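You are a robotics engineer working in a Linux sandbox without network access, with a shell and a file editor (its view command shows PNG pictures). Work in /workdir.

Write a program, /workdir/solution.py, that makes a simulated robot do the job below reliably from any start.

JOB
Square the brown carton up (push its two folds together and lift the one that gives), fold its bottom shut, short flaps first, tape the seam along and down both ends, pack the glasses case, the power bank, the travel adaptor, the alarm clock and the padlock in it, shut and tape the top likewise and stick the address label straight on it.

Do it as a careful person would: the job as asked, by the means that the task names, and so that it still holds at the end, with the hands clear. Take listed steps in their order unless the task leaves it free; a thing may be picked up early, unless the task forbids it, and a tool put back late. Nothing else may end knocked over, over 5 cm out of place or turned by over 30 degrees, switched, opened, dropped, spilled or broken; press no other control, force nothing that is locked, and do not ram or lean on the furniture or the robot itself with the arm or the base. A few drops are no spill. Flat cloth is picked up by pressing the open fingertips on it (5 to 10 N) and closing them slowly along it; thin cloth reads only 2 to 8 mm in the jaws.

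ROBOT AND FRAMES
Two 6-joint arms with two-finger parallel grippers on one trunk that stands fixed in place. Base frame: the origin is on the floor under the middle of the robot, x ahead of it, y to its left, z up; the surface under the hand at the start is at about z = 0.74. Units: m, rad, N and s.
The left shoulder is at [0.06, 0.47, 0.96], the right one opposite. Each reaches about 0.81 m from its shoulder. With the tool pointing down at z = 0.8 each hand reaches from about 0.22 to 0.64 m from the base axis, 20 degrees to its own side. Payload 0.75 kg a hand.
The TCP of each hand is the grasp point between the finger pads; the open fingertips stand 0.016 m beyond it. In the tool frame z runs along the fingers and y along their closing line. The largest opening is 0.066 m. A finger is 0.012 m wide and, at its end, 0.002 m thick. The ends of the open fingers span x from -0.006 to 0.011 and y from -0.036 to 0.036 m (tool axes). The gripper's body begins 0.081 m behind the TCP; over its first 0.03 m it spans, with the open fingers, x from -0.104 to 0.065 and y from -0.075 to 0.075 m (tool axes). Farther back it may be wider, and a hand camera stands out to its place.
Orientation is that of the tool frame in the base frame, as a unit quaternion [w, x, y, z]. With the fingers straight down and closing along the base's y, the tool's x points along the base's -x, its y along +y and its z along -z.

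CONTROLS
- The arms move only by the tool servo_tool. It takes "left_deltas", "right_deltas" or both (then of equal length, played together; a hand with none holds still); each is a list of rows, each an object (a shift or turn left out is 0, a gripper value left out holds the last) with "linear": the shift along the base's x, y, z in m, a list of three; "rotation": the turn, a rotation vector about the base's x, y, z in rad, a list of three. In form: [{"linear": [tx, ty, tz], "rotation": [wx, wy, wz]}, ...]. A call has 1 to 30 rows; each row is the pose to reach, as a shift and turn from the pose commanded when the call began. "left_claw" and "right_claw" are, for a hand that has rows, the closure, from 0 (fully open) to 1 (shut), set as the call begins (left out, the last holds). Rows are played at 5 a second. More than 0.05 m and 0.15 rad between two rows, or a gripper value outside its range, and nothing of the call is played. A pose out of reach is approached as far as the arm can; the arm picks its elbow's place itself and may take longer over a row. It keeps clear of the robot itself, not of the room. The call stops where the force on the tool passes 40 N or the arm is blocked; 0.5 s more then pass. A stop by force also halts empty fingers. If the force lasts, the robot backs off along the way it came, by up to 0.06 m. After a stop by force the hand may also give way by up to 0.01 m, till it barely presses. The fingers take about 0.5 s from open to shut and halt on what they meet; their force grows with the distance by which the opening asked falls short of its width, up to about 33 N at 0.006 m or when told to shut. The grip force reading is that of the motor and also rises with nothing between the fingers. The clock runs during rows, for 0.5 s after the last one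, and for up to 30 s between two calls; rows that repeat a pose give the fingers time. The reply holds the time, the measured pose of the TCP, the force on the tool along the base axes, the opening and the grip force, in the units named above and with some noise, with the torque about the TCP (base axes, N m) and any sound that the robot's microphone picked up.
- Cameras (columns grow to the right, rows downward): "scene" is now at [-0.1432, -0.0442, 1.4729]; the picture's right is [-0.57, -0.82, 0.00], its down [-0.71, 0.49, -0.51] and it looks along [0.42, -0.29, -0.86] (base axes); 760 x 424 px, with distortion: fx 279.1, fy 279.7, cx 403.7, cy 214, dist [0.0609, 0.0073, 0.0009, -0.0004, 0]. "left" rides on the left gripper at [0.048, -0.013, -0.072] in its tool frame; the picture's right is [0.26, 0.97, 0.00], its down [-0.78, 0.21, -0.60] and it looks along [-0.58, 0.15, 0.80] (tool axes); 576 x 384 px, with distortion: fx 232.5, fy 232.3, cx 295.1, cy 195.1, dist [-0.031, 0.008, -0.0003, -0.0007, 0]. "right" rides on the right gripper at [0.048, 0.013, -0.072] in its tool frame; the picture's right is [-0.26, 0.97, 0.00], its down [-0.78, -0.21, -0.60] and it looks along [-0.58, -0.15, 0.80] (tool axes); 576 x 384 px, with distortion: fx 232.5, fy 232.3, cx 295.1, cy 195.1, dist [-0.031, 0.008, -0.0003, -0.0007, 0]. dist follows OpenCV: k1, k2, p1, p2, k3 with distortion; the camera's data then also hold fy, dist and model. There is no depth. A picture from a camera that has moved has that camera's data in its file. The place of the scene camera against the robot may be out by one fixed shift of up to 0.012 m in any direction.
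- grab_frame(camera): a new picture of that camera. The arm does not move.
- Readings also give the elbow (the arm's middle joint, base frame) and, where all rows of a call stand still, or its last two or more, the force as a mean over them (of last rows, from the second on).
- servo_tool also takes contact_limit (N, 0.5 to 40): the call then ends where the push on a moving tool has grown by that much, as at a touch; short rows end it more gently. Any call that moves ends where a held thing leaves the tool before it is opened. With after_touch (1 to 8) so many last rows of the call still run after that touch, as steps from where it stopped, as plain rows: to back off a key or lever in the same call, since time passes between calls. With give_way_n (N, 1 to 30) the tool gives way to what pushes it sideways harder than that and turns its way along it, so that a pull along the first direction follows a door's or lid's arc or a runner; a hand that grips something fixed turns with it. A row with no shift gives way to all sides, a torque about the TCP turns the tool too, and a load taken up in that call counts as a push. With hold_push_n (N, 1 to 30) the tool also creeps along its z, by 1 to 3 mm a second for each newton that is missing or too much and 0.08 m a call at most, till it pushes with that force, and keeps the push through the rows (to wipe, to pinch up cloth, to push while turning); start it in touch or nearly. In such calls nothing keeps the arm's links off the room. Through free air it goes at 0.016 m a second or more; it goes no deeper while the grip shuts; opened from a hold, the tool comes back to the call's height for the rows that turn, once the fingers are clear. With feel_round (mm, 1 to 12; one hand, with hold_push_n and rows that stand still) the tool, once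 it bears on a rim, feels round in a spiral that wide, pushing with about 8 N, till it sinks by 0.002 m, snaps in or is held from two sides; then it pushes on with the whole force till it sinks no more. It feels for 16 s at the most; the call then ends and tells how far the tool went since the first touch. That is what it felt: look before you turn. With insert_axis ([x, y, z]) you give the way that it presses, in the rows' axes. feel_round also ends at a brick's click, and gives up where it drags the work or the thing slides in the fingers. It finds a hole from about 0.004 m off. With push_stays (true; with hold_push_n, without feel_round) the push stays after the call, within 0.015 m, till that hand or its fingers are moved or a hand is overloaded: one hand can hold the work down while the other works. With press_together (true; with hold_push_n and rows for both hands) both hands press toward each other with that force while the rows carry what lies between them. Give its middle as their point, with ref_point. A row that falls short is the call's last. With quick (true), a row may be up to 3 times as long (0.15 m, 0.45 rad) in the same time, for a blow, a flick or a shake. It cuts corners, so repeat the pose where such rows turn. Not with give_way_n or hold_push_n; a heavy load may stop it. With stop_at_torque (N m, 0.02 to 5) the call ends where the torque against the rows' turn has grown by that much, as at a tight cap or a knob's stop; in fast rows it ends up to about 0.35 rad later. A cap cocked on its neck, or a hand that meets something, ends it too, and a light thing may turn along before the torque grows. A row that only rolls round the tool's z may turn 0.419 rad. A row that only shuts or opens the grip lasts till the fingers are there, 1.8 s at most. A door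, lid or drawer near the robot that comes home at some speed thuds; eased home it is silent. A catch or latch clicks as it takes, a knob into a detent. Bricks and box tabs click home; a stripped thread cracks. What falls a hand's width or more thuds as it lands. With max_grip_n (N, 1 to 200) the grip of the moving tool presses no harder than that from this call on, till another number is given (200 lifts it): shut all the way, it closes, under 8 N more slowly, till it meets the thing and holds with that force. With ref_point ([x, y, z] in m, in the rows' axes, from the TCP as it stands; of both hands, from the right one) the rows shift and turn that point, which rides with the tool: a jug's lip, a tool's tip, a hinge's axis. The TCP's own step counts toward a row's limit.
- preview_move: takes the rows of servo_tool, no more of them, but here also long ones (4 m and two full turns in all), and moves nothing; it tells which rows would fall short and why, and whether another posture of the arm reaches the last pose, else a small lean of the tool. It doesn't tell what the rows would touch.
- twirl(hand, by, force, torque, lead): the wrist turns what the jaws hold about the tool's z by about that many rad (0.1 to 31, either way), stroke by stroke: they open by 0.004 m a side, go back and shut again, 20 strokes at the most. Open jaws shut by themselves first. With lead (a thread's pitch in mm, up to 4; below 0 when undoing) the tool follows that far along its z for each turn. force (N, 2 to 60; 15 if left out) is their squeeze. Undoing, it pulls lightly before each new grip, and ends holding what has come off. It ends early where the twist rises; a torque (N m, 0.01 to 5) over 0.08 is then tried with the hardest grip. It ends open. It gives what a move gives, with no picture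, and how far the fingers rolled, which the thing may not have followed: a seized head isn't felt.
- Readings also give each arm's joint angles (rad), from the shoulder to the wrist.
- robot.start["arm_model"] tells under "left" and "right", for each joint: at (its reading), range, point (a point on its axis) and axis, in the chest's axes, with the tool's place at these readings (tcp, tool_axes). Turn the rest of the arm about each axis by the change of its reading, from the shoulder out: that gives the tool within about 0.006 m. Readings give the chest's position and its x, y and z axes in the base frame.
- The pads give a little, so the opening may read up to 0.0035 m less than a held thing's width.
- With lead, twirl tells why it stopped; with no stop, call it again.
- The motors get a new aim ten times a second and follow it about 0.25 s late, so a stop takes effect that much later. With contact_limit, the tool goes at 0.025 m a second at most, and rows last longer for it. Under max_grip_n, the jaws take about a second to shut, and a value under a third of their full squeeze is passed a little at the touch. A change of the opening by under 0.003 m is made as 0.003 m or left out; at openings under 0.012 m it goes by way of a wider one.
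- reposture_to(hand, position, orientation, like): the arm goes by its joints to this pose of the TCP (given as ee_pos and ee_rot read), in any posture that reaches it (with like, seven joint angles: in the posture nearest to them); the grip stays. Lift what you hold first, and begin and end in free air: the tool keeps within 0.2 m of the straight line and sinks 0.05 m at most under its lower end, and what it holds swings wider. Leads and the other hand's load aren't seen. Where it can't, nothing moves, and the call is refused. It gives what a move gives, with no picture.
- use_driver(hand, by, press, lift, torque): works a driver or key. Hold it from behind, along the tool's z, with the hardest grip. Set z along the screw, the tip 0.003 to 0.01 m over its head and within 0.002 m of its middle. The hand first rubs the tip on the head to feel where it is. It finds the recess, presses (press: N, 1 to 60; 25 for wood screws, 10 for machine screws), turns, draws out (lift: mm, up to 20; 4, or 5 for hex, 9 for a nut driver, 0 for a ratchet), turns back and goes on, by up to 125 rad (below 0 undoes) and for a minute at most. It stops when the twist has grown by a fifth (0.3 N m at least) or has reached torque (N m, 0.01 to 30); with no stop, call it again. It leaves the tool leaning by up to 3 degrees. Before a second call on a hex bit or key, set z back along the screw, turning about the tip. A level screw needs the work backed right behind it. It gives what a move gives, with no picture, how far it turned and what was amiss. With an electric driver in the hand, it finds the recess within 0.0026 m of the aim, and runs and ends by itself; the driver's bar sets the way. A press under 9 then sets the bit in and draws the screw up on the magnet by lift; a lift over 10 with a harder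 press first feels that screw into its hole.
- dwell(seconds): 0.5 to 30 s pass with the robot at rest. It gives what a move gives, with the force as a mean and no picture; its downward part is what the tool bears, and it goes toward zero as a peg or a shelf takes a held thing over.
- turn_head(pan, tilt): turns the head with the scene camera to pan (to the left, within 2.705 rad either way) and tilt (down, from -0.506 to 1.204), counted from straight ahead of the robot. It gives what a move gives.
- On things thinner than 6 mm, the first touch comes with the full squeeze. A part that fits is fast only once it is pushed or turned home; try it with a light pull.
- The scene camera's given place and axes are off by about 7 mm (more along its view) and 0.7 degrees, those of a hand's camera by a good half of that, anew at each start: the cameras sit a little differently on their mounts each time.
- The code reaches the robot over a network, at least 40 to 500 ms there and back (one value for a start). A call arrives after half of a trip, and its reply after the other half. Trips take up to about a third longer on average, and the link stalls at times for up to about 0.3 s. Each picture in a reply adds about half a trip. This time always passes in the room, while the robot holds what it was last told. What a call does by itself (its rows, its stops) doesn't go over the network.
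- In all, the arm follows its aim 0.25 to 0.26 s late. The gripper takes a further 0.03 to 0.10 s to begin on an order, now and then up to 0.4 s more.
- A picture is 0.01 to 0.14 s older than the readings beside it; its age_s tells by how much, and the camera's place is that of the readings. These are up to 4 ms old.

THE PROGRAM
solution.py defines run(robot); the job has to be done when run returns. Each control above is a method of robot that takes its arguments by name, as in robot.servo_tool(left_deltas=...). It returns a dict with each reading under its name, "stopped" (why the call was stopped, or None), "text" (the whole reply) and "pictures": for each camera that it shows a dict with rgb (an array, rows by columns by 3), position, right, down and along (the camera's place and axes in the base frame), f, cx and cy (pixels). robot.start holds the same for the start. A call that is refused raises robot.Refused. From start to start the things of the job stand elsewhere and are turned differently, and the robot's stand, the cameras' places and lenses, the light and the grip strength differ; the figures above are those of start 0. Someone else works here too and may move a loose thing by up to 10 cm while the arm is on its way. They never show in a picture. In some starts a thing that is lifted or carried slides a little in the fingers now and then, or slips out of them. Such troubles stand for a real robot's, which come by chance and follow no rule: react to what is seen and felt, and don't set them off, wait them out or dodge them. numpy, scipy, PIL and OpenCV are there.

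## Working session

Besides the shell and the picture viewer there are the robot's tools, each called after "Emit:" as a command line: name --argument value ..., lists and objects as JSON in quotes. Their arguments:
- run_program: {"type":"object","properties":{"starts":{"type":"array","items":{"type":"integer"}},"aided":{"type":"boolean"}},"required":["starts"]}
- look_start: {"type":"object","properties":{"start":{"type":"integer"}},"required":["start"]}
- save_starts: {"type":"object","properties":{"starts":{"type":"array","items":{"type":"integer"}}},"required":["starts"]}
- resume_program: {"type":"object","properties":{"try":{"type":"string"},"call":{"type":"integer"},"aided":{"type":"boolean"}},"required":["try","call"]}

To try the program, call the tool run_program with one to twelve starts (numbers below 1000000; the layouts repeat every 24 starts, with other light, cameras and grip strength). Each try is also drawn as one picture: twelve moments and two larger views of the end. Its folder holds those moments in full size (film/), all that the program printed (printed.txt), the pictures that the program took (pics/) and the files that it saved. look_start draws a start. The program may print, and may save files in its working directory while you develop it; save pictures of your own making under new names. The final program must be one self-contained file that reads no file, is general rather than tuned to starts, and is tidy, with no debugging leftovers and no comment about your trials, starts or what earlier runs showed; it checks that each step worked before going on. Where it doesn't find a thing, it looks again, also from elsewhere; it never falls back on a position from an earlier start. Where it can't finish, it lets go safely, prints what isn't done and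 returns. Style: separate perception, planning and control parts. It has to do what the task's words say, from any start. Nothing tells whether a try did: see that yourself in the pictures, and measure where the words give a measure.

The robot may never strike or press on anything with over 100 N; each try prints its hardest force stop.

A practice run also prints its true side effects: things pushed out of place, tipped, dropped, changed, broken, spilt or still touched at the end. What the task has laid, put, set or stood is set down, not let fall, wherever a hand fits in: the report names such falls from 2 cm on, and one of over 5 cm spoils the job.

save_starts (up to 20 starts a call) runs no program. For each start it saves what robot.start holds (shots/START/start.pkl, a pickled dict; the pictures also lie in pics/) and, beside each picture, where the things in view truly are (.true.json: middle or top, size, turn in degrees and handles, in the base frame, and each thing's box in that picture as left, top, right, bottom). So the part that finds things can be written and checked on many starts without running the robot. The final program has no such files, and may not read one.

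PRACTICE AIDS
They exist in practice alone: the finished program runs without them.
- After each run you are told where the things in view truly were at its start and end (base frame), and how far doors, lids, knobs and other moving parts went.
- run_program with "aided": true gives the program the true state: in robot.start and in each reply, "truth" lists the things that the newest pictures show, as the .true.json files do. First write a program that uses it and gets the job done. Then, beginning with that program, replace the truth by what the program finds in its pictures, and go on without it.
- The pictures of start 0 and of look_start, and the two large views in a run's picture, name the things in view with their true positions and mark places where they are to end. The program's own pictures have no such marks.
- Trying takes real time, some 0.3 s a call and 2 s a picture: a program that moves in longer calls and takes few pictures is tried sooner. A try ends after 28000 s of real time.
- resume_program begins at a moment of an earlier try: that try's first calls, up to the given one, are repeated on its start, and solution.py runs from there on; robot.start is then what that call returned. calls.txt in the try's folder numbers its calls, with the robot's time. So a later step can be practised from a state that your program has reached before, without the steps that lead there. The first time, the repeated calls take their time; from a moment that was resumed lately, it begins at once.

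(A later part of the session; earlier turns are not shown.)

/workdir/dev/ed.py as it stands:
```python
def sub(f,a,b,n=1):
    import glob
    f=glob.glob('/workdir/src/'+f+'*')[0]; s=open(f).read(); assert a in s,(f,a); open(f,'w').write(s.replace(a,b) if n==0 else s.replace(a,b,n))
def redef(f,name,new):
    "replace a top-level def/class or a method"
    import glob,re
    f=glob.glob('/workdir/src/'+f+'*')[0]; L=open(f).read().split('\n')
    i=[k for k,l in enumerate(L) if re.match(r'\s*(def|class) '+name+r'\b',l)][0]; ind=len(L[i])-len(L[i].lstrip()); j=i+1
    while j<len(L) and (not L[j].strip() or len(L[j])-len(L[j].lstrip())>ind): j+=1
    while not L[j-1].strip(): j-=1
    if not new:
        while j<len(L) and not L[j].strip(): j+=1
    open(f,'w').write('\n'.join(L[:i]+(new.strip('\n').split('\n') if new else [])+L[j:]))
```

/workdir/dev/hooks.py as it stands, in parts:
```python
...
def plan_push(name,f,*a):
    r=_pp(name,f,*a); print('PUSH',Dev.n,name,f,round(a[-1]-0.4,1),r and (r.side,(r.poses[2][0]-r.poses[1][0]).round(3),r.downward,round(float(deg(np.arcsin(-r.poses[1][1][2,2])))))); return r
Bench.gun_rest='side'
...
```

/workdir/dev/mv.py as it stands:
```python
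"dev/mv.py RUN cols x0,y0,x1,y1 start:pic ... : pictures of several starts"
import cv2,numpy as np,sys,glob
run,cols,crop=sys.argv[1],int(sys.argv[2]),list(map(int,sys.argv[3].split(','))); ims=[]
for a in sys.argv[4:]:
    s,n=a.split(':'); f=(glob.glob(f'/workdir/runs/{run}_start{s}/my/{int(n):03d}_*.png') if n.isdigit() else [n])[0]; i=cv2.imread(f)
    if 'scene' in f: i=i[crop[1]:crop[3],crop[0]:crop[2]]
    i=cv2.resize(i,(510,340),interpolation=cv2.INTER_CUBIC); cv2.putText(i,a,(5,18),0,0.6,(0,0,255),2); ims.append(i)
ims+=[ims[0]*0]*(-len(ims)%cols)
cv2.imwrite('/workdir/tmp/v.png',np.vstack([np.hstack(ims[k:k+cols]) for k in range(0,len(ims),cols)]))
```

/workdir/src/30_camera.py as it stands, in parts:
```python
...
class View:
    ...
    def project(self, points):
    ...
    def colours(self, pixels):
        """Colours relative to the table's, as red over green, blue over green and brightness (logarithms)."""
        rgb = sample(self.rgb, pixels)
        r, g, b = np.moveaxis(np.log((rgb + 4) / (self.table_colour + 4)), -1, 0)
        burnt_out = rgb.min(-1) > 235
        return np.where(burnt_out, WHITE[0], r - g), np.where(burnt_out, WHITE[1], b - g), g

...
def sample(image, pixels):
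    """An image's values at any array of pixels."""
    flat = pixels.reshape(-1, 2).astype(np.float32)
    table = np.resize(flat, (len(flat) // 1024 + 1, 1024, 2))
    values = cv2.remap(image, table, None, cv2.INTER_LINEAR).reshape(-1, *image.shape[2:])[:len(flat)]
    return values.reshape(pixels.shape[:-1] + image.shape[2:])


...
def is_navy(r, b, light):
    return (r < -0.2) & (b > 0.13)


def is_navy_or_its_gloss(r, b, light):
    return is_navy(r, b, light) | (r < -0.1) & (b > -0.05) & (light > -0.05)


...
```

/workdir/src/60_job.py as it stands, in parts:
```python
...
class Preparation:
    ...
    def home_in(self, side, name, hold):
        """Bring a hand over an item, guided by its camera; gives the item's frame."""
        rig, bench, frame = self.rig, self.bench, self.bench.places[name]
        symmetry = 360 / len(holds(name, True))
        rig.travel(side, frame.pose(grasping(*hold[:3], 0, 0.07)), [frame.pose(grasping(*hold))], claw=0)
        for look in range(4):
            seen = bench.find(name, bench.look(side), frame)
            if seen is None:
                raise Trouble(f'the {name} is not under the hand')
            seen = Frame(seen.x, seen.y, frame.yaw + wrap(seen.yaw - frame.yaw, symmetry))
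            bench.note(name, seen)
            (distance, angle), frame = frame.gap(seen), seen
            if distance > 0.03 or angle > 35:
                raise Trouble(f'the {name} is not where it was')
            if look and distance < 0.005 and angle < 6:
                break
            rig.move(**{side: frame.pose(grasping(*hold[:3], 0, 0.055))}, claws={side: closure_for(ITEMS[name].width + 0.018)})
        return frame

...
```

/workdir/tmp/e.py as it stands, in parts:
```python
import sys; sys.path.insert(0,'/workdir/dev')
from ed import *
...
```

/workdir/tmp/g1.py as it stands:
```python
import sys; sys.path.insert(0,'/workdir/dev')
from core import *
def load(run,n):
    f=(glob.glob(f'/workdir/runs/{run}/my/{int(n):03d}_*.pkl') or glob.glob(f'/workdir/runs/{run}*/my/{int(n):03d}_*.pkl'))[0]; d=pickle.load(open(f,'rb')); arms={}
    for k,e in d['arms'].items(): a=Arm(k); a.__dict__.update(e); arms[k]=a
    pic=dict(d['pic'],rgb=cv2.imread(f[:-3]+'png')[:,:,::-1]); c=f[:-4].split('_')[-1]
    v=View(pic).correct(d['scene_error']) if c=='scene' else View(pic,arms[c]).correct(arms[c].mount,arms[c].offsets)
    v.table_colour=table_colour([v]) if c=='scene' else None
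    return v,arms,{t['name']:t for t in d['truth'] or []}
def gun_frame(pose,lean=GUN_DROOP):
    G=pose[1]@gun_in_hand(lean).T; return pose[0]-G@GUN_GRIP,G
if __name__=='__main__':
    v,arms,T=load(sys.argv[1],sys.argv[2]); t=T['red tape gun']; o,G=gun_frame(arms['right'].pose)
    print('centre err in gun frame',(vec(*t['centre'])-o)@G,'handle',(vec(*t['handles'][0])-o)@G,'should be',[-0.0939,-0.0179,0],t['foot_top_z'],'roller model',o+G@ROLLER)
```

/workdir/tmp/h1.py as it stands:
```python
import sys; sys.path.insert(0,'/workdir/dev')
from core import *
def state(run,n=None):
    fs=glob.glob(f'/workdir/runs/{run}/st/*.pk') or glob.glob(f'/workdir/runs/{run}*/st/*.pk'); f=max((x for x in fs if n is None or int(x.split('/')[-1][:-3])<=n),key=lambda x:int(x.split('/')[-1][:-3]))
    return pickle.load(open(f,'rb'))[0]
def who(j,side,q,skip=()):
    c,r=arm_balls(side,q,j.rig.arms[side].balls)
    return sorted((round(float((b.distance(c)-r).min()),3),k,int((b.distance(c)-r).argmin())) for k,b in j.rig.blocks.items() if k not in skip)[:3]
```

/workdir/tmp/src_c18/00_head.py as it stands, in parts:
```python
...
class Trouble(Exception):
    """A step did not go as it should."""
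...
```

```bash
cd /workdir && sed -n '/^\[8[0-4] /p' runs/139_start3000/log.txt | cut -c1-130; grep -A12 "^\[37[6-9] \|^\[38[0-5] " runs/139_start3007/log.txt | grep -v "^--" | awk '!s[$0]++' | sed -n 1,34p | cut -c1-150; sed -n '/    def squeeze/,$p' src/62_erecting.py | grep -v '^$'; sed -n '/    def turn_over/,/^$/p' src/6*.py; python3 dev/mv.py 139 3 150,60,600,360 3012:92 3012:109 3012:88 2>&1 | tail -1; ls runs/139_start3012/my | grep png | head -60 | tail -42 | tr '\n' ' '
```

```text
[80 t=259] r p=[ 0.38  -0.084  0.807] e=[ 0 -1 -4] re=[-1  0  0] f=[ 0  0 -9] op=0.0474
[81 t=266] r p=[ 0.581 -0.523  0.839] e=[305 355  30] re=[-13  -2 179] f=[ 2  0 -9] op=0.0474
[82 t=272] r p=[ 0.277 -0.877  0.807] e=[ 0  1 -2] re=[0 0 0] f=[  7 -11  -7] op=0.0474
[83 t=274] r p=[ 0.278 -0.88   0.767] e=[ 1 -2  8] re=[-1  0  0] f=[-1  3 13] op=0.0474
[84 t=275] r p=[ 0.278 -0.879  0.765] e=[2 0 6] re=[0 0 0] f=[ 3 -4  3] op=0.063
[376 t=967] l p=[ 0.405 -0.113  0.902] e=[2 2 3] re=[ 0 -1  0] f=[-9 22  4] op=0.0655
[376 t=967] r p=[ 0.468 -0.401  0.9  ] e=[ 0 -5  1] re=[ 0 -1  0] f=[ 14 -15  -5] op=0.0658
[377 t=968] l p=[ 0.405 -0.113  0.903] e=[3 2 3] re=[ 0 -1  0] f=[-7 18  4] op=0.0655
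[377 t=968] r p=[ 0.468 -0.402  0.9  ] e=[ 0 -5  1] re=[ 0 -1  0] f=[ 13 -15  -6] op=0.0658
[378 t=970] l p=[ 0.407 -0.113  0.93 ] e=[5 2 2] re=[ 0 -1  0] f=[ 8 -1 -6] op=0.0655
[378 t=970] r p=[ 0.465 -0.402  0.927] e=[-1 -4 -1] re=[0 0 0] f=[ 12 -13  -6] op=0.0658
[379 t=971] l p=[ 0.406 -0.115  0.94 ] e=[3 2 5] re=[-1  0  0] f=[-10  19   5] op=0.0658
[379 t=971] r p=[ 0.464 -0.401  0.936] e=[-1 -1  0] re=[0 0 0] f=[-9 -7  3] op=0.0658
[380 t=973] l p=[ 0.405 -0.117  0.935] e=[3 2 5] re=[-1  0  0] f=[-10  21   6] op=0.0658
[380 t=973] r p=[ 0.462 -0.403  0.93 ] e=[-1 -1 -1] re=[0 0 0] f=[  3 -10   4] op=0.0661
[381 t=975] l p=[ 0.406 -0.119  0.911] e=[4 2 6] re=[-1  0  0] f=[-10  22   7] op=0.0658
[381 t=975] r p=[ 0.459 -0.406  0.906] e=[ 0 -2  1] re=[0 0 0] f=[  2 -10   3] op=0.0661
[382 t=976] l p=[ 0.399 -0.125  0.896] e=[-1 -1  5] re=[-1  0  0] f=[-12  23   6] op=0.0658
[382 t=976] r p=[ 0.456 -0.41   0.893] e=[ 0 -3  2] re=[0 0 0] f=[-4 -9  3] op=0.0661
[383 t=978] l p=[ 0.397 -0.127  0.873] e=[-3 -1  2] re=[-1  0  0] f=[-7 15 -2] op=0.0658
[383 t=978] r p=[ 0.451 -0.413  0.873] e=[ 0 -5  1] re=[ 0  0 -1] f=[ 12 -14  -8] op=0.0658
[384 t=980] l p=[ 0.403 -0.127  0.842] e=[8 4 2] re=[0 0 0] f=[ 1  8 -7] op=0.0655
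[384 t=980] r p=[ 0.445 -0.412  0.844] e=[ 0 -3  4] re=[1 0 0] f=[ 12 -15  -7] op=0.0658
[385 t=982] l p=[ 0.404 -0.127  0.825] e=[ 9  4 10] re=[-1  0  0] f=[  8 -12 -11] op=0.0655
[385 t=982] r p=[ 0.445 -0.415  0.829] e=[ 0 -6 14] re=[ 1  2 -1] f=[ 8 -2 -9] op=0.0658
   >> 385 stopped in row 3 (left hand): the force on the tool passed its limit at 40 N (the readings are from after the stop); the commanded pose is n
turn_over: stopped in row 3 (left hand): the force on the tool passed its limit at 40 N (the readings are from after the stop); the commanded pose is 
WHERE 385 Stopped attempt:27 turn_over:30 tumble:133 squeeze:113 move:175 play:155
[386 t=982] l p=[ 0.404 -0.126  0.825] e=[0 0 1] re=[0 0 0] f=[ 5 -7 -8] op=0.0655
[386 t=982] r p=[ 0.445 -0.415  0.829] e=[0 0 0] re=[0 0 0] f=[ 7 -3 -8] op=0.0658
[387 t=984] l p=[ 0.404 -0.127  0.826] e=[0 0 1] re=[0 0 0] f=[ 5 -7 -8] op=0.0655
[388 t=986] l p=[ 0.401 -0.091  0.889] e=[3 0 8] re=[-1  0  0] f=[  8 -13  -8] op=0.0655
[389 t=987] r p=[ 0.445 -0.415  0.83 ] e=[0 0 1] re=[0 0 0] f=[ 5 -3 -7] op=0.0658
[390 t=989] r p=[ 0.451 -0.45   0.89 ] e=[0 1 4] re=[0 0 0] f=[ 0  0 -7] op=0.0658
[391 t=996] l p=[0.18  0.618 1.099] e=[4 2 9] re=[0 0 0] f=[3 3 4] op=0.0655
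[392 t=997] l p=[0.175 0.616 1.09 ] e=[0 0 1] re=[0 0 0] f=[3 3 6] op=0.0655
[393 t=1002] r p=[ 0.176 -0.616  1.094] e=[ 1 -1  4] re=[0 0 0] f=[ 2 -3  4] op=0.0658
    def squeeze(self, frames, holds, force, lift=0.0, first=None):
        """Take the carton between the open hands and carry it through frames, each with its hold(end, gap)."""
        rig, first = self.rig, first or holds[0]
        ways = {side: [frame.pose(hold(end, 0)) for frame, hold in zip(frames, holds)] for side, end in END_OF.items()}
        for side, end in END_OF.items():
            rig.travel(side, frames[0].pose(first(end, 0.035)), ways[side], claw=0)
        rig.move(0.04, **{side: frames[0].pose(first(end, 0)) for side, end in END_OF.items()})
        rig.press(**{side: lift * Z - force * end * frames[0].U for side, end in END_OF.items()})
        for number, frame in enumerate(frames):
            rig.left.push, rig.right.push = lift * Z - force * frame.U, lift * Z + force * frame.U
            rig.move(0.05, **{side: way[number] for side, way in ways.items()})
        rig.blocks['carton'].frame = self.bench.places['carton'] = frames[-1]
        rig.press(left=ZERO, right=ZERO)
        rig.move(0.04, **{side: frames[-1].pose(holds[-1](end, 0.035)) for side, end in END_OF.items()})
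    def find_tube(self):
        """Look at the open tube; gives its shear, and whether it stands on its end."""
        def shape(frame, shear, stands):
            return standing_carton(frame, HIGH_TOP, shear=shear) if stands > 0.5 else lying_carton(frame, shear)
        self.withdraw()
        guesses = [(*self.carton.numbers, *rest) for rest in ((90, 1), (100, 0), (75, 0))]
        shear, stands = self.bench.fit_carton(shape, guesses, (0.02, 0.02, 6, 12, 1e-3))
        return shear, stands > 0.5
    def tumble(self, start, goal, steps, hold, body, force, first=None):
        """Turn the carton between the open hands on its way to a frame; whether the arms had a way to."""
        rating, frames, steps = plan_turn(start, goal, steps, hold, body, self.bench.fixed_blocks())
        if rating < -0.5:
            return False
        self.squeeze(frames, [partial(hold, *step) for step in steps], force, 0.6, first)
        return True
    def stand_up(self):
        """Squeeze the square tube between the open hands and turn it onto its end."""
        for _ in range(5):
            shear, stands = self.find_tube()
            if stands:
                return
            if shear < 75:
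                self.square()
            elif not self.tumble(self.carton.moved(u=-0.12 * cos(shear)), self.plan['stand up'][1], STANDING_UP, standing_up,
                               lambda angle: TUBE_HULL @ turn(Y, -angle), 10, partial(standing_up, 0, 0.84)):
                self.shift(self.plan['square'][1].moved(u=-0.04), partial(beside_lying, shear))
        raise Trouble('the carton does not stand up')
    def turn_over(self):
        """Squeeze the carton between the open hands and turn it onto its bottom."""
        for _ in range(5):
            angle = self.find_turned()
            if angle == 180:
                return
            if angle == 0:
                self.bring('turn over', HIGH_TOP, SHUT)
            steps = TURNING_OVER if angle == 0 else ((90, 0.84), (90, 0.88)) + TURNING_OVER[5:]
            if not self.tumble(self.carton.moved(w=-0.05 * sin(angle)), self.plan['pack'][1], steps, turning_over,
                             lambda angle: HALF_SHUT_HULL @ turn(Y, angle), 11):
                self.shift(self.plan['turn over'][1], partial(beside_standing, HIGH_TOP))
        raise Trouble('the carton does not turn over')

IndexError: list index out of range
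048_scene.png 051_scene.png 054_right.png 056_right.png 058_right.png 060_right.png 071_scene.png 074_right.png 076_right.png 087_scene.png 090_right.png 092_right.png 1010_scene.png 1013_right.png 1025_scene.png 1037_scene.png 1049_scene.png 104_scene.png 1061_scene.png 1073_scene.png 107_right.png 109_right.png 121_scene.png 131_scene.png 134_right.png 136_right.png 148_scene.png 151_right.png 163_scene.png 173_scene.png 176_right.png 178_right.png 190_scene.png 193_right.png 205_scene.png 215_scene.png 218_right.png 220_right.png 232_scene.png 235_right.png 237_right.png 249_scene.png 
```

```bash
cd /workdir && python3 dev/mv.py 139 3 150,60,600,360 3012:90 3012:92 3012:109 3012:136 3012:151 3012:87 && python3 -c "
import cv2; i=cv2.imread('/workdir/tmp/v.png'); cv2.imwrite('/workdir/tmp/v.png',cv2.resize(i,None,fx=0.85,fy=0.85))"; sed -n '/^def find_item/,/^def /p;/^ITEM_LOOKS/,/}/p' src/34_finding.py; sed -n '/^def is_navy(/,/^def is_green/p;/^def table_colour/,/^def is_table/p' src/30_camera.py | grep -v '^$'; grep "^\[40[3-7] " runs/139_start3023/log.txt | cut -c1-120;  grep -A1 ">> 84" runs/139_start3000/log.txt | cut -c1-150
```

```text
ITEM_LOOKS = {'glasses case': (is_purple, is_purple, is_green), 'power bank': (is_navy_or_its_gloss, is_navy, is_green),
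              'travel adaptor': (is_white_or_shaded, is_white, is_green),
              'alarm clock': (either(is_green, is_white, is_pale_green), is_green, is_purple),
              'padlock': (either(is_brass, is_board, is_glare), is_brass, is_red_or_orange)}
def find_item(view, name, area, cover=(), step=0.003):
    """The frame of an item within this area of the table, but not behind the blocks `cover`; or None."""
    item, (colour, telltale, rival) = ITEMS[name], ITEM_LOOKS[name]
    grid, own = footprints(view, colour, area, item.height, step)
    telling, rivalling = (view.shows(c, grid + 0.6 * item.height * Z).astype(np.float32) for c in (telltale, rival))
    telling[own == 0] = 0.5
    allowed = in_sight(view.position, grid + item.height * Z, cover)
    extent = step * (int(item.length / 2 / step) + 8.5)
    window = level_grid((step / 2 - extent, extent), (step / 2 - extent, extent), 0, step)
    best = 0.35, None
    for yaw in range(0, 180 if item.length > 1.5 * item.width else 90, 10):
        beyond = (np.abs(Frame(0, 0, yaw).local(window)[..., :2]) - (item.length / 2, item.width / 2)).max(-1)
        inner, ring = (part / part.sum() for part in (beyond < 0, (beyond > 0.003) & (beyond < 0.012)))
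        score = allowed * (cv2.filter2D(own, -1, inner - ring) / 2 + np.minimum(cv2.filter2D(own, -1, inner) - 0.3, 0)
                           + np.minimum(3 * cv2.filter2D(telling - 3 * rivalling, -1, inner) - 0.5, 0))
        if score.max() > best[0]:
            best = score.max(), Frame(*grid.reshape(-1, 3)[score.argmax(), :2], yaw)
    if best[1] is None:
        return None
    guess = toward_shackle(view, best[1]) if name == 'padlock' else best[1]
    reach = max(pixels_for(view, 0.015, guess.at(0, 0, TABLE_Z)), 4)
    return place([view], [item_solid(name)], guess, colour, (0.012, 0.012, 8), reaches=np.geomspace(reach, 2, 5))[0]


def shows_inside(view, name, carton):
def table_colour(views):
    """The colour of the table top, which is the bluest large area ahead of the robot."""
    colours = []
    for view in views:
        pixels = view.project(level_grid((0.3, 0.8), (-0.8, 0.3), TABLE_Z, 0.01))
        colours.append(sample(view.rgb, pixels[view.inside(pixels)]))
    colours = np.concatenate(colours)
    colours = colours[colours.min(1) > 75]
    blueness = np.log(colours[:, 2] / colours[:, 0])
    return np.median(colours[np.abs(blueness - np.percentile(blueness, 85)) < 0.05], 0)
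def is_table(r, b, light):
def is_navy(r, b, light):
    return (r < -0.2) & (b > 0.13)
def is_navy_or_its_gloss(r, b, light):
    return is_navy(r, b, light) | (r < -0.1) & (b > -0.05) & (light > -0.05)
def is_green(r, b, light):
[403 t=947] l p=[ 0.386 -0.151  0.843] e=[0 0 3] re=[0 0 0] f=[-10  19   5] op=0.066
[403 t=947] r p=[ 0.456 -0.433  0.841] e=[ 1 -2  1] re=[0 0 0] f=[  9 -12  -8] op=0.066
[404 t=948] l p=[ 0.386 -0.151  0.88 ] e=[-1 -1  0] re=[-1  0  0] f=[  7  -4 -11] op=0.066
[404 t=948] r p=[ 0.455 -0.434  0.88 ] e=[ 0 -3  0] re=[0 0 0] f=[ 12 -14 -11] op=0.066
[405 t=950] l p=[ 0.386 -0.149  0.891] e=[-2 -1  0] re=[0 0 0] f=[  7  -6 -11] op=0.066
[405 t=950] r p=[ 0.457 -0.431  0.892] e=[ 0 -3  1] re=[0 0 0] f=[  5 -10  -7] op=0.0658
[406 t=952] l p=[ 0.387 -0.148  0.871] e=[-1  0 -1] re=[0 0 0] f=[ -1   7 -10] op=0.0659
[406 t=952] r p=[ 0.458 -0.43   0.874] e=[ 1 -5  2] re=[ 1  0 -1] f=[ 11 -14  -8] op=0.0659
[407 t=953] l p=[ 0.388 -0.147  0.855] e=[ 2  1 15] re=[-8 11  1] f=[ 1 -2  1] op=0.066
[407 t=953] r p=[ 0.455 -0.429  0.861] e=[ 1 -6 20] re=[ 3 13 -1] f=[-8  3  3] op=0.0658
   >> 84 stopped in row 1 (right hand): the force on the tool passed its limit at 40 N (the readings are from after the stop); the commanded pose is n
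clear_next: stopped in row 1 (right hand): the force on the tool passed its limit at 40 N (the readings are from after the stop); the commanded pose i
```

View /workdir/tmp/v.png

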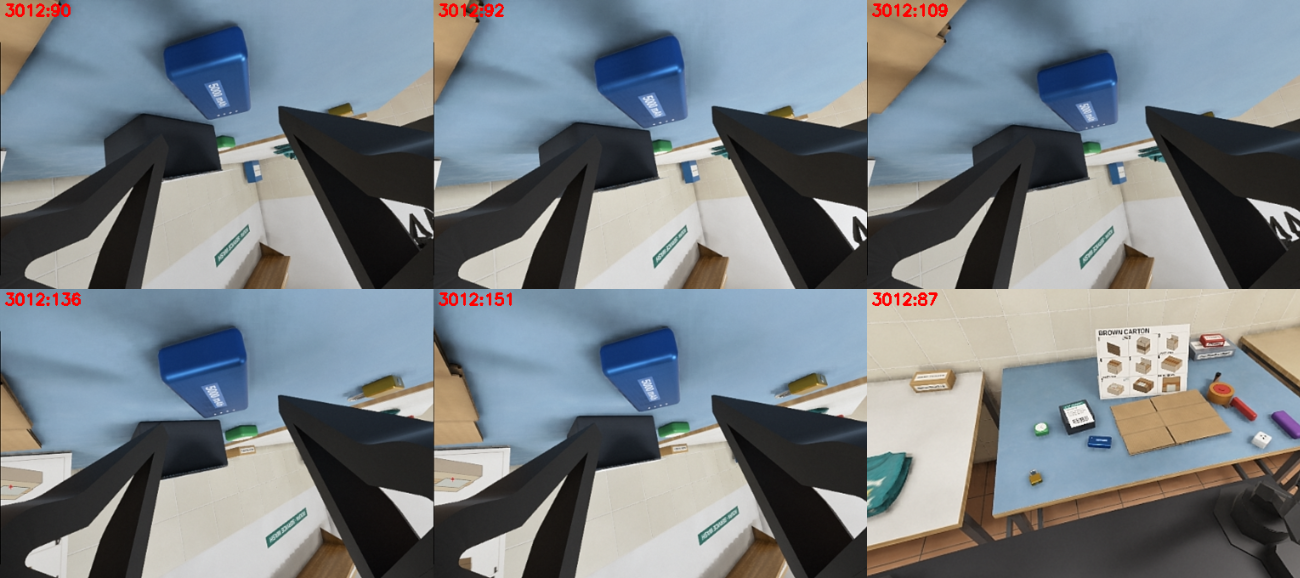

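```bash
cd /workdir/tmp && cat > t4.py <<'E'
from g1 import *
from h1 import state
run='139_start3012'; j=state(run,92); print(j.bench.tints); ims=[]
for n in (90,92,151):
    v,arms,T=load(run,n); v.table_colour=j.bench.tints['right']
    yy,xx=np.mgrid[:384,:576]; px=np.stack([xx,yy],-1).astype(float); c=v.colours(px)
    im=v.rgb[:,:,::-1].astype(np.uint8).copy(); im[is_navy_or_its_gloss(*c)]=(0,255,255); im[is_navy(*c)]=(0,0,255); ims.append(im[:200])
    t=T['power bank']; p=v.project(vec(*t['centre'])+0.011*Z+np.array([[0,0,0],[0.015,-0.01,0],[0.05,0,-0.022],[-0.05,0,-0.022],[0,-0.07,-0.022]])); print(n,np.array(v.colours(p)).T.round(2).tolist(),sample(v.rgb,p).round().tolist())
cv2.imwrite('v.png',np.hstack(ims))
E
python3 t4.py; sed -n '/^def footprints/,/^def /p' ../src/34_finding.py; cat p3.py | head -40; cat p2.py | head -30
```

```text
{'scene': array([137.1719, 163.4688, 184.2217], dtype=float32), 'left': array([120.7202, 145.3281, 164.918 ], dtype=float32), 'right': array([137.9033, 164.958 , 187.7832], dtype=float32)}
90 [[0.09000000357627869, -0.019999999552965164, 0.11999999731779099], [-0.25, 0.3100000023841858, -0.7900000214576721], [-0.05000000074505806, 0.019999999552965164, -0.2199999988079071], [-0.0, 0.0, -0.05000000074505806], [-0.03999999910593033, 0.019999999552965164, -0.20000000298023224]] [[172.0, 187.0, 208.0], [46.0, 73.0, 115.0], [105.0, 132.0, 153.0], [131.0, 156.0, 179.0], [107.0, 134.0, 155.0]]
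92 [[0.11999999731779099, -0.05000000074505806, 0.3400000035762787], [-0.11999999731779099, 0.25, -0.7400000095367432], [-0.03999999910593033, 0.019999999552965164, -0.10000000149011612], [-0.009999999776482582, 0.0, 0.029999999329447746], [-0.029999999329447746, 0.009999999776482582, -0.05000000074505806]] [[220.0, 233.0, 252.0], [56.0, 77.0, 113.0], [119.0, 149.0, 172.0], [141.0, 170.0, 194.0], [127.0, 156.0, 179.0]]
151 [[0.10999999940395355, -0.029999999329447746, 0.27000001072883606], [-0.12999999523162842, 0.25999999046325684, -0.7799999713897705], [-0.03999999910593033, 0.009999999776482582, -0.09000000357627869], [-0.03999999910593033, 0.009999999776482582, -0.09000000357627869], [-0.0, 0.009999999776482582, 0.05000000074505806]] [[203.0, 217.0, 238.0], [53.0, 74.0, 111.0], [120.0, 151.0, 174.0], [121.0, 150.0, 173.0], [144.0, 173.0, 199.0]]
def footprints(view, colour, area, height, step):
    """A grid on the table, with 1 where a thing of this colour and height may stand, -1 where not, 0 if unseen."""
    grid = level_grid(area[:2], area[2:], TABLE_Z, step)
    pixels = view.project(grid + np.multiply.outer((0.15, 0.5, 0.85), height * Z)[:, None, None])
    values, inside = view.colours(pixels), view.inside(pixels)
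    own = np.array([morphed(level, cv2.MORPH_CLOSE, 0.012 / step) for level in colour(*values) & inside])
    return grid, np.where((inside & ~own & ~is_dark(*values)).any(0), -1, own.mean(0) ** 0.5).astype(np.float32)


def find_item(view, name, area, cover=(), step=0.003):
"evaluate find_item on the collected pictures"
import sys,re; sys.path.insert(0,'/workdir/tmp')
from g1 import *
from multiprocessing import Pool
only=sys.argv[1:] 
def one(o):
    run,n,c,name,centre,yaw,tint,table=o
    try: v,_,T=load(run,n)
    except Exception: return None
    if c!='scene' and norm(np.cross(vec(*centre)-v.hand[0],v.hand[1][:,2]))>0.05: return None
    v.table_colour=tint; b=Bench.__new__(Bench); b.table=table
    t=Frame(*centre[:2],yaw+90).moved(w=-0.0135) if name=='padlock' else Frame(*centre[:2],yaw)
    f=find_item(v,name,b.area(t,0.11+ITEMS[name].length/2))
    top=np.round(v.colours(v.project(t.at(0,0,TABLE_Z+ITEMS[name].height))),2)
    sym={'padlock':360,'glasses case':180,'power bank':180}.get(name,90)
    return run,n,c,name,(None if f is None else (round(norm((f.origin-t.origin)[:2])*1000),round(abs(wrap(f.yaw-t.yaw,sym))))),top
if __name__=='__main__':
    cv2.setNumThreads(1)
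    D=[o for o in pickle.load(open('tmp/items.pk','rb')) if not only or any(o[3].startswith(k) for k in only)]
    R=[r for r in Pool(2).map(one,D) if r]; pickle.dump(R,open('tmp/items_r.pk','wb'))
    for name in ITEMS:
      for sc in (0,1):
        S=[r for r in R if r[3]==name and (r[2]=='scene')==sc]
        if not S: continue
        bad=[r for r in S if r[4] is None or r[4][0]>25 or r[4][1]>(25 if sc else 12)]
        print(name,sc,len(S),'bad',len(bad),' '.join(f"{r[0].replace('start','')}:{r[1]}{r[4]}" for r in bad[:22]))
"collect hand pictures of items on the table"
import sys,re; sys.path.insert(0,'/workdir/tmp')
from g1 import *; from h1 import state
out=[]; seen=set()
for d in sorted(glob.glob('/workdir/runs/*_start*'))[::-1]:
    run=d.split('/')[-1]
    if int(run[:3])<70: continue
    try: j=state(run); tints=j.bench.tints; table=j.bench.table
    except Exception as e: continue
    for f in sorted(glob.glob(d+'/my/*.pkl')):
        n,c=os.path.basename(f)[:-4].split('_'); D=pickle.load(open(f,'rb'))
        if not D['truth'] or c not in tints or int(n)<45: continue
        for t in D['truth']:
            name=t['name']
            if name not in ITEMS or abs(t['centre'][2]-TABLE_Z-ITEMS[name].height/2)>0.002: continue
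            p=vec(*D['pic']['position']); dd=vec(*t['centre'])-p
            if c!='scene' and (norm(dd)>0.2 or unit(dd)@D['pic']['along']<0.75): continue
            if c=='scene' and name!='padlock': continue
            key=(run.split('_')[1],name,c,*np.round(t['centre'],2),*np.round(p,2))
            if key in seen: continue
            seen.add(key); out.append((run,int(n),c,name,t['centre'],t['yaw'],tints[c],table))
pickle.dump(out,open('tmp/items.pk','wb'))
import collections; print(collections.Counter((o[2]=='scene',o[3]) for o in out)); print(len({o[0].split('_')[1] for o in out}))
```

View /workdir/tmp/v.png

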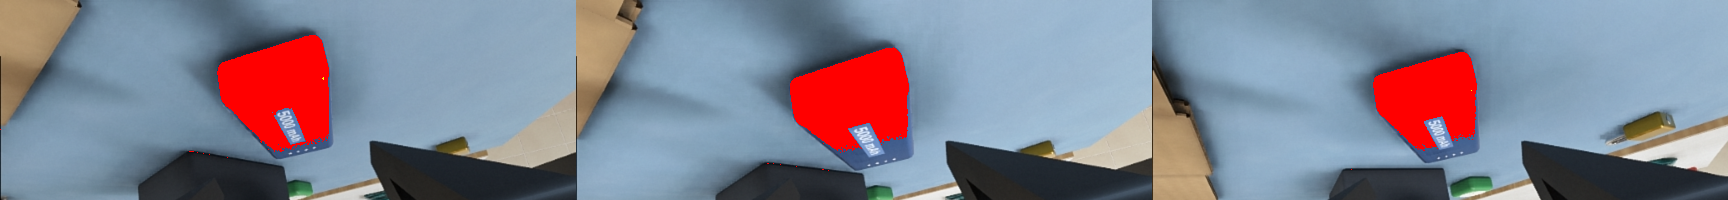

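```bash
cd /workdir && sed -i 's/np.arcsin(-r.poses\[1\]\[1\]\[2,2\])/np.arcsin(-0.9999*r.poses[1][1][2,2])/' dev/hooks.py && cp tmp/items.pk tmp/items_old.pk && python3 tmp/p2.py && python3 - <<'E'
import pickle
a=pickle.load(open('/workdir/tmp/items_old.pk','rb')); b=pickle.load(open('/workdir/tmp/items.pk','rb')); k={o[:4] for o in a}
pickle.dump(a+[o for o in b if o[:4] not in k],open('/workdir/tmp/items.pk','wb'))
E
python3 tmp/p3.py | cut -c1-700; python3 - <<'E'
import sys; sys.path.insert(0,'/workdir/dev')
from ed import *
sub('30','    return (r < -0.2) & (b > 0.13)','    return (r < 0) & (b > 0.13) & (b - r > 0.27)')
sub('60','''            if seen is None:
                raise Trouble(f'the {name} is not under the hand')
''','''            if seen is None and (look or self.misses[name] > 1):
                break
            if seen is None:
                raise Trouble(f'the {name} is not under the hand')
''')
E
python3 tmp/p3.py power | cut -c1-600; sed -n '/STEP 9/,/STEP 10/p' runs/139_start3023/log.txt | grep "FIT\|>>" | cut -c1-170
```

```text
Counter({(False, 'power bank'): 332, (False, 'padlock'): 310, (False, 'travel adaptor'): 302, (False, 'alarm clock'): 284, (False, 'glasses case'): 253, (True, 'padlock'): 139})
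45
glasses case 0 238 bad 0 
power bank 0 306 bad 42 120_23:52(31, 0) 139_3012:92None 139_3012:1013None 139_3012:109None 139_3012:136None 139_3012:151None 139_3012:178None 139_3012:193None 139_3012:220None 139_3012:237None 139_3012:264None 139_3012:281None 139_3012:308None 139_3012:323None 139_3012:350None 139_3012:394None 139_3012:409None 139_3012:436None 139_3012:451None 139_3012:478None 139_3012:495None 139_3012:522None
travel adaptor 0 242 bad 0 
alarm clock 0 222 bad 0 
padlock 0 252 bad 0 
padlock 1 139 bad 12 126_11:1002(4, 82) 126_11:1027(5, 44) 126_11:1073(1, 93) 126_11:1119None 126_11:843(3, 59) 126_11:935(4, 122) 125_0:393(15, 54) 115_7:112(3, 106) 113_1:107(7, 166) 111_8:116(3, 169) 139_3005:48(9, 163) 127_20:124(13, 157)
power bank 0 306 bad 3 120_23:52(31, 0) 139_3012:625(27, 1) 139_3012:669(26, 0)
FIT 356 (0.4164, -0.2583, 29.9) [90.6 87.5 90.  87.8 89.9] | T [0.33, -0.303, 0.886] yaw 31.0 tilt 90 frontB=90.2 rightB=90 right=90
FIT 360 (0.4165, -0.2583, 29.8) [90.5 87.4 90.  88.  90. ] | T [0.33, -0.303, 0.886] yaw 31.0 tilt 90 frontB=90.2 rightB=90 right=90
FIT 378 (0.4246, -0.2555, 14.2) [90.6 86.9 90.  86.6 89.9] | T [0.328, -0.275, 0.886] yaw 15.0 tilt 90 frontB=90.1 rightB=89.9 right=90
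FIT 397 (0.4661, -0.2801, 13.8) [90.5 85.2 90.  86.2 89.9] | T [0.415, -0.285, 0.742] yaw 14.0 tilt 0 backB=90.1 back=90 rightB=89.9 right=90
   >> 407 stopped in row 5 (right hand): the force on the tool passed its limit at 40 N (the readings are from after the stop); the commanded pose is now the me
FIT 419 (0.4199, -0.2901, 13.9) [90.2 89.3 89.9 89.2 90.2] | T [0.516, -0.259, 0.79] yaw 14.0 tilt 90 back=90 rightT=1.5
```

```bash
cd /workdir; ls; ls src; wc -l src/*; cat dev/build; df -h . | tail -1
```

```text
dev
pics
runs
shots
solution.py
src
start0
tmp
00_head.py
10_geometry.py
20_arm.py
25_things.py
30_camera.py
32_calibration.py
34_finding.py
40_route.py
42_motions.py
44_sites.py
46_moving_items.py
50_control.py
55_bench.py
60_job.py
62_erecting.py
64_shutting.py
65_gun.py
66_taping.py
68_packing.py
70_labelling.py
90_run.py
    29 src/00_head.py
   143 src/10_geometry.py
   141 src/20_arm.py
   114 src/25_things.py
   309 src/30_camera.py
    61 src/32_calibration.py
   217 src/34_finding.py
   113 src/40_route.py
   262 src/42_motions.py
   251 src/44_sites.py
   194 src/46_moving_items.py
   231 src/50_control.py
   123 src/55_bench.py
   267 src/60_job.py
   149 src/62_erecting.py
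   141 src/64_shutting.py
    84 src/65_gun.py
    96 src/66_taping.py
    85 src/68_packing.py
    69 src/70_labelling.py
    31 src/90_run.py
  3110 total
#!/bin/bash
# dev/build : the final program ; dev/build dev : the dev script
cd /workdir
if [ "$1" = dev ]; then printf "import sys; sys.path.insert(0,'/workdir/dev')\nfrom core import *\ndef run(robot): whole(robot${2:+,$2})\n" > solution.py
else python3 - <<'P'
import glob
open('solution.py','w').write('\n\n\n'.join(open(f).read().strip('\n') for f in sorted(glob.glob('src/*.py')))+'\n')
P
fi
/dev/vda        252G   34G   48G  42% /
```

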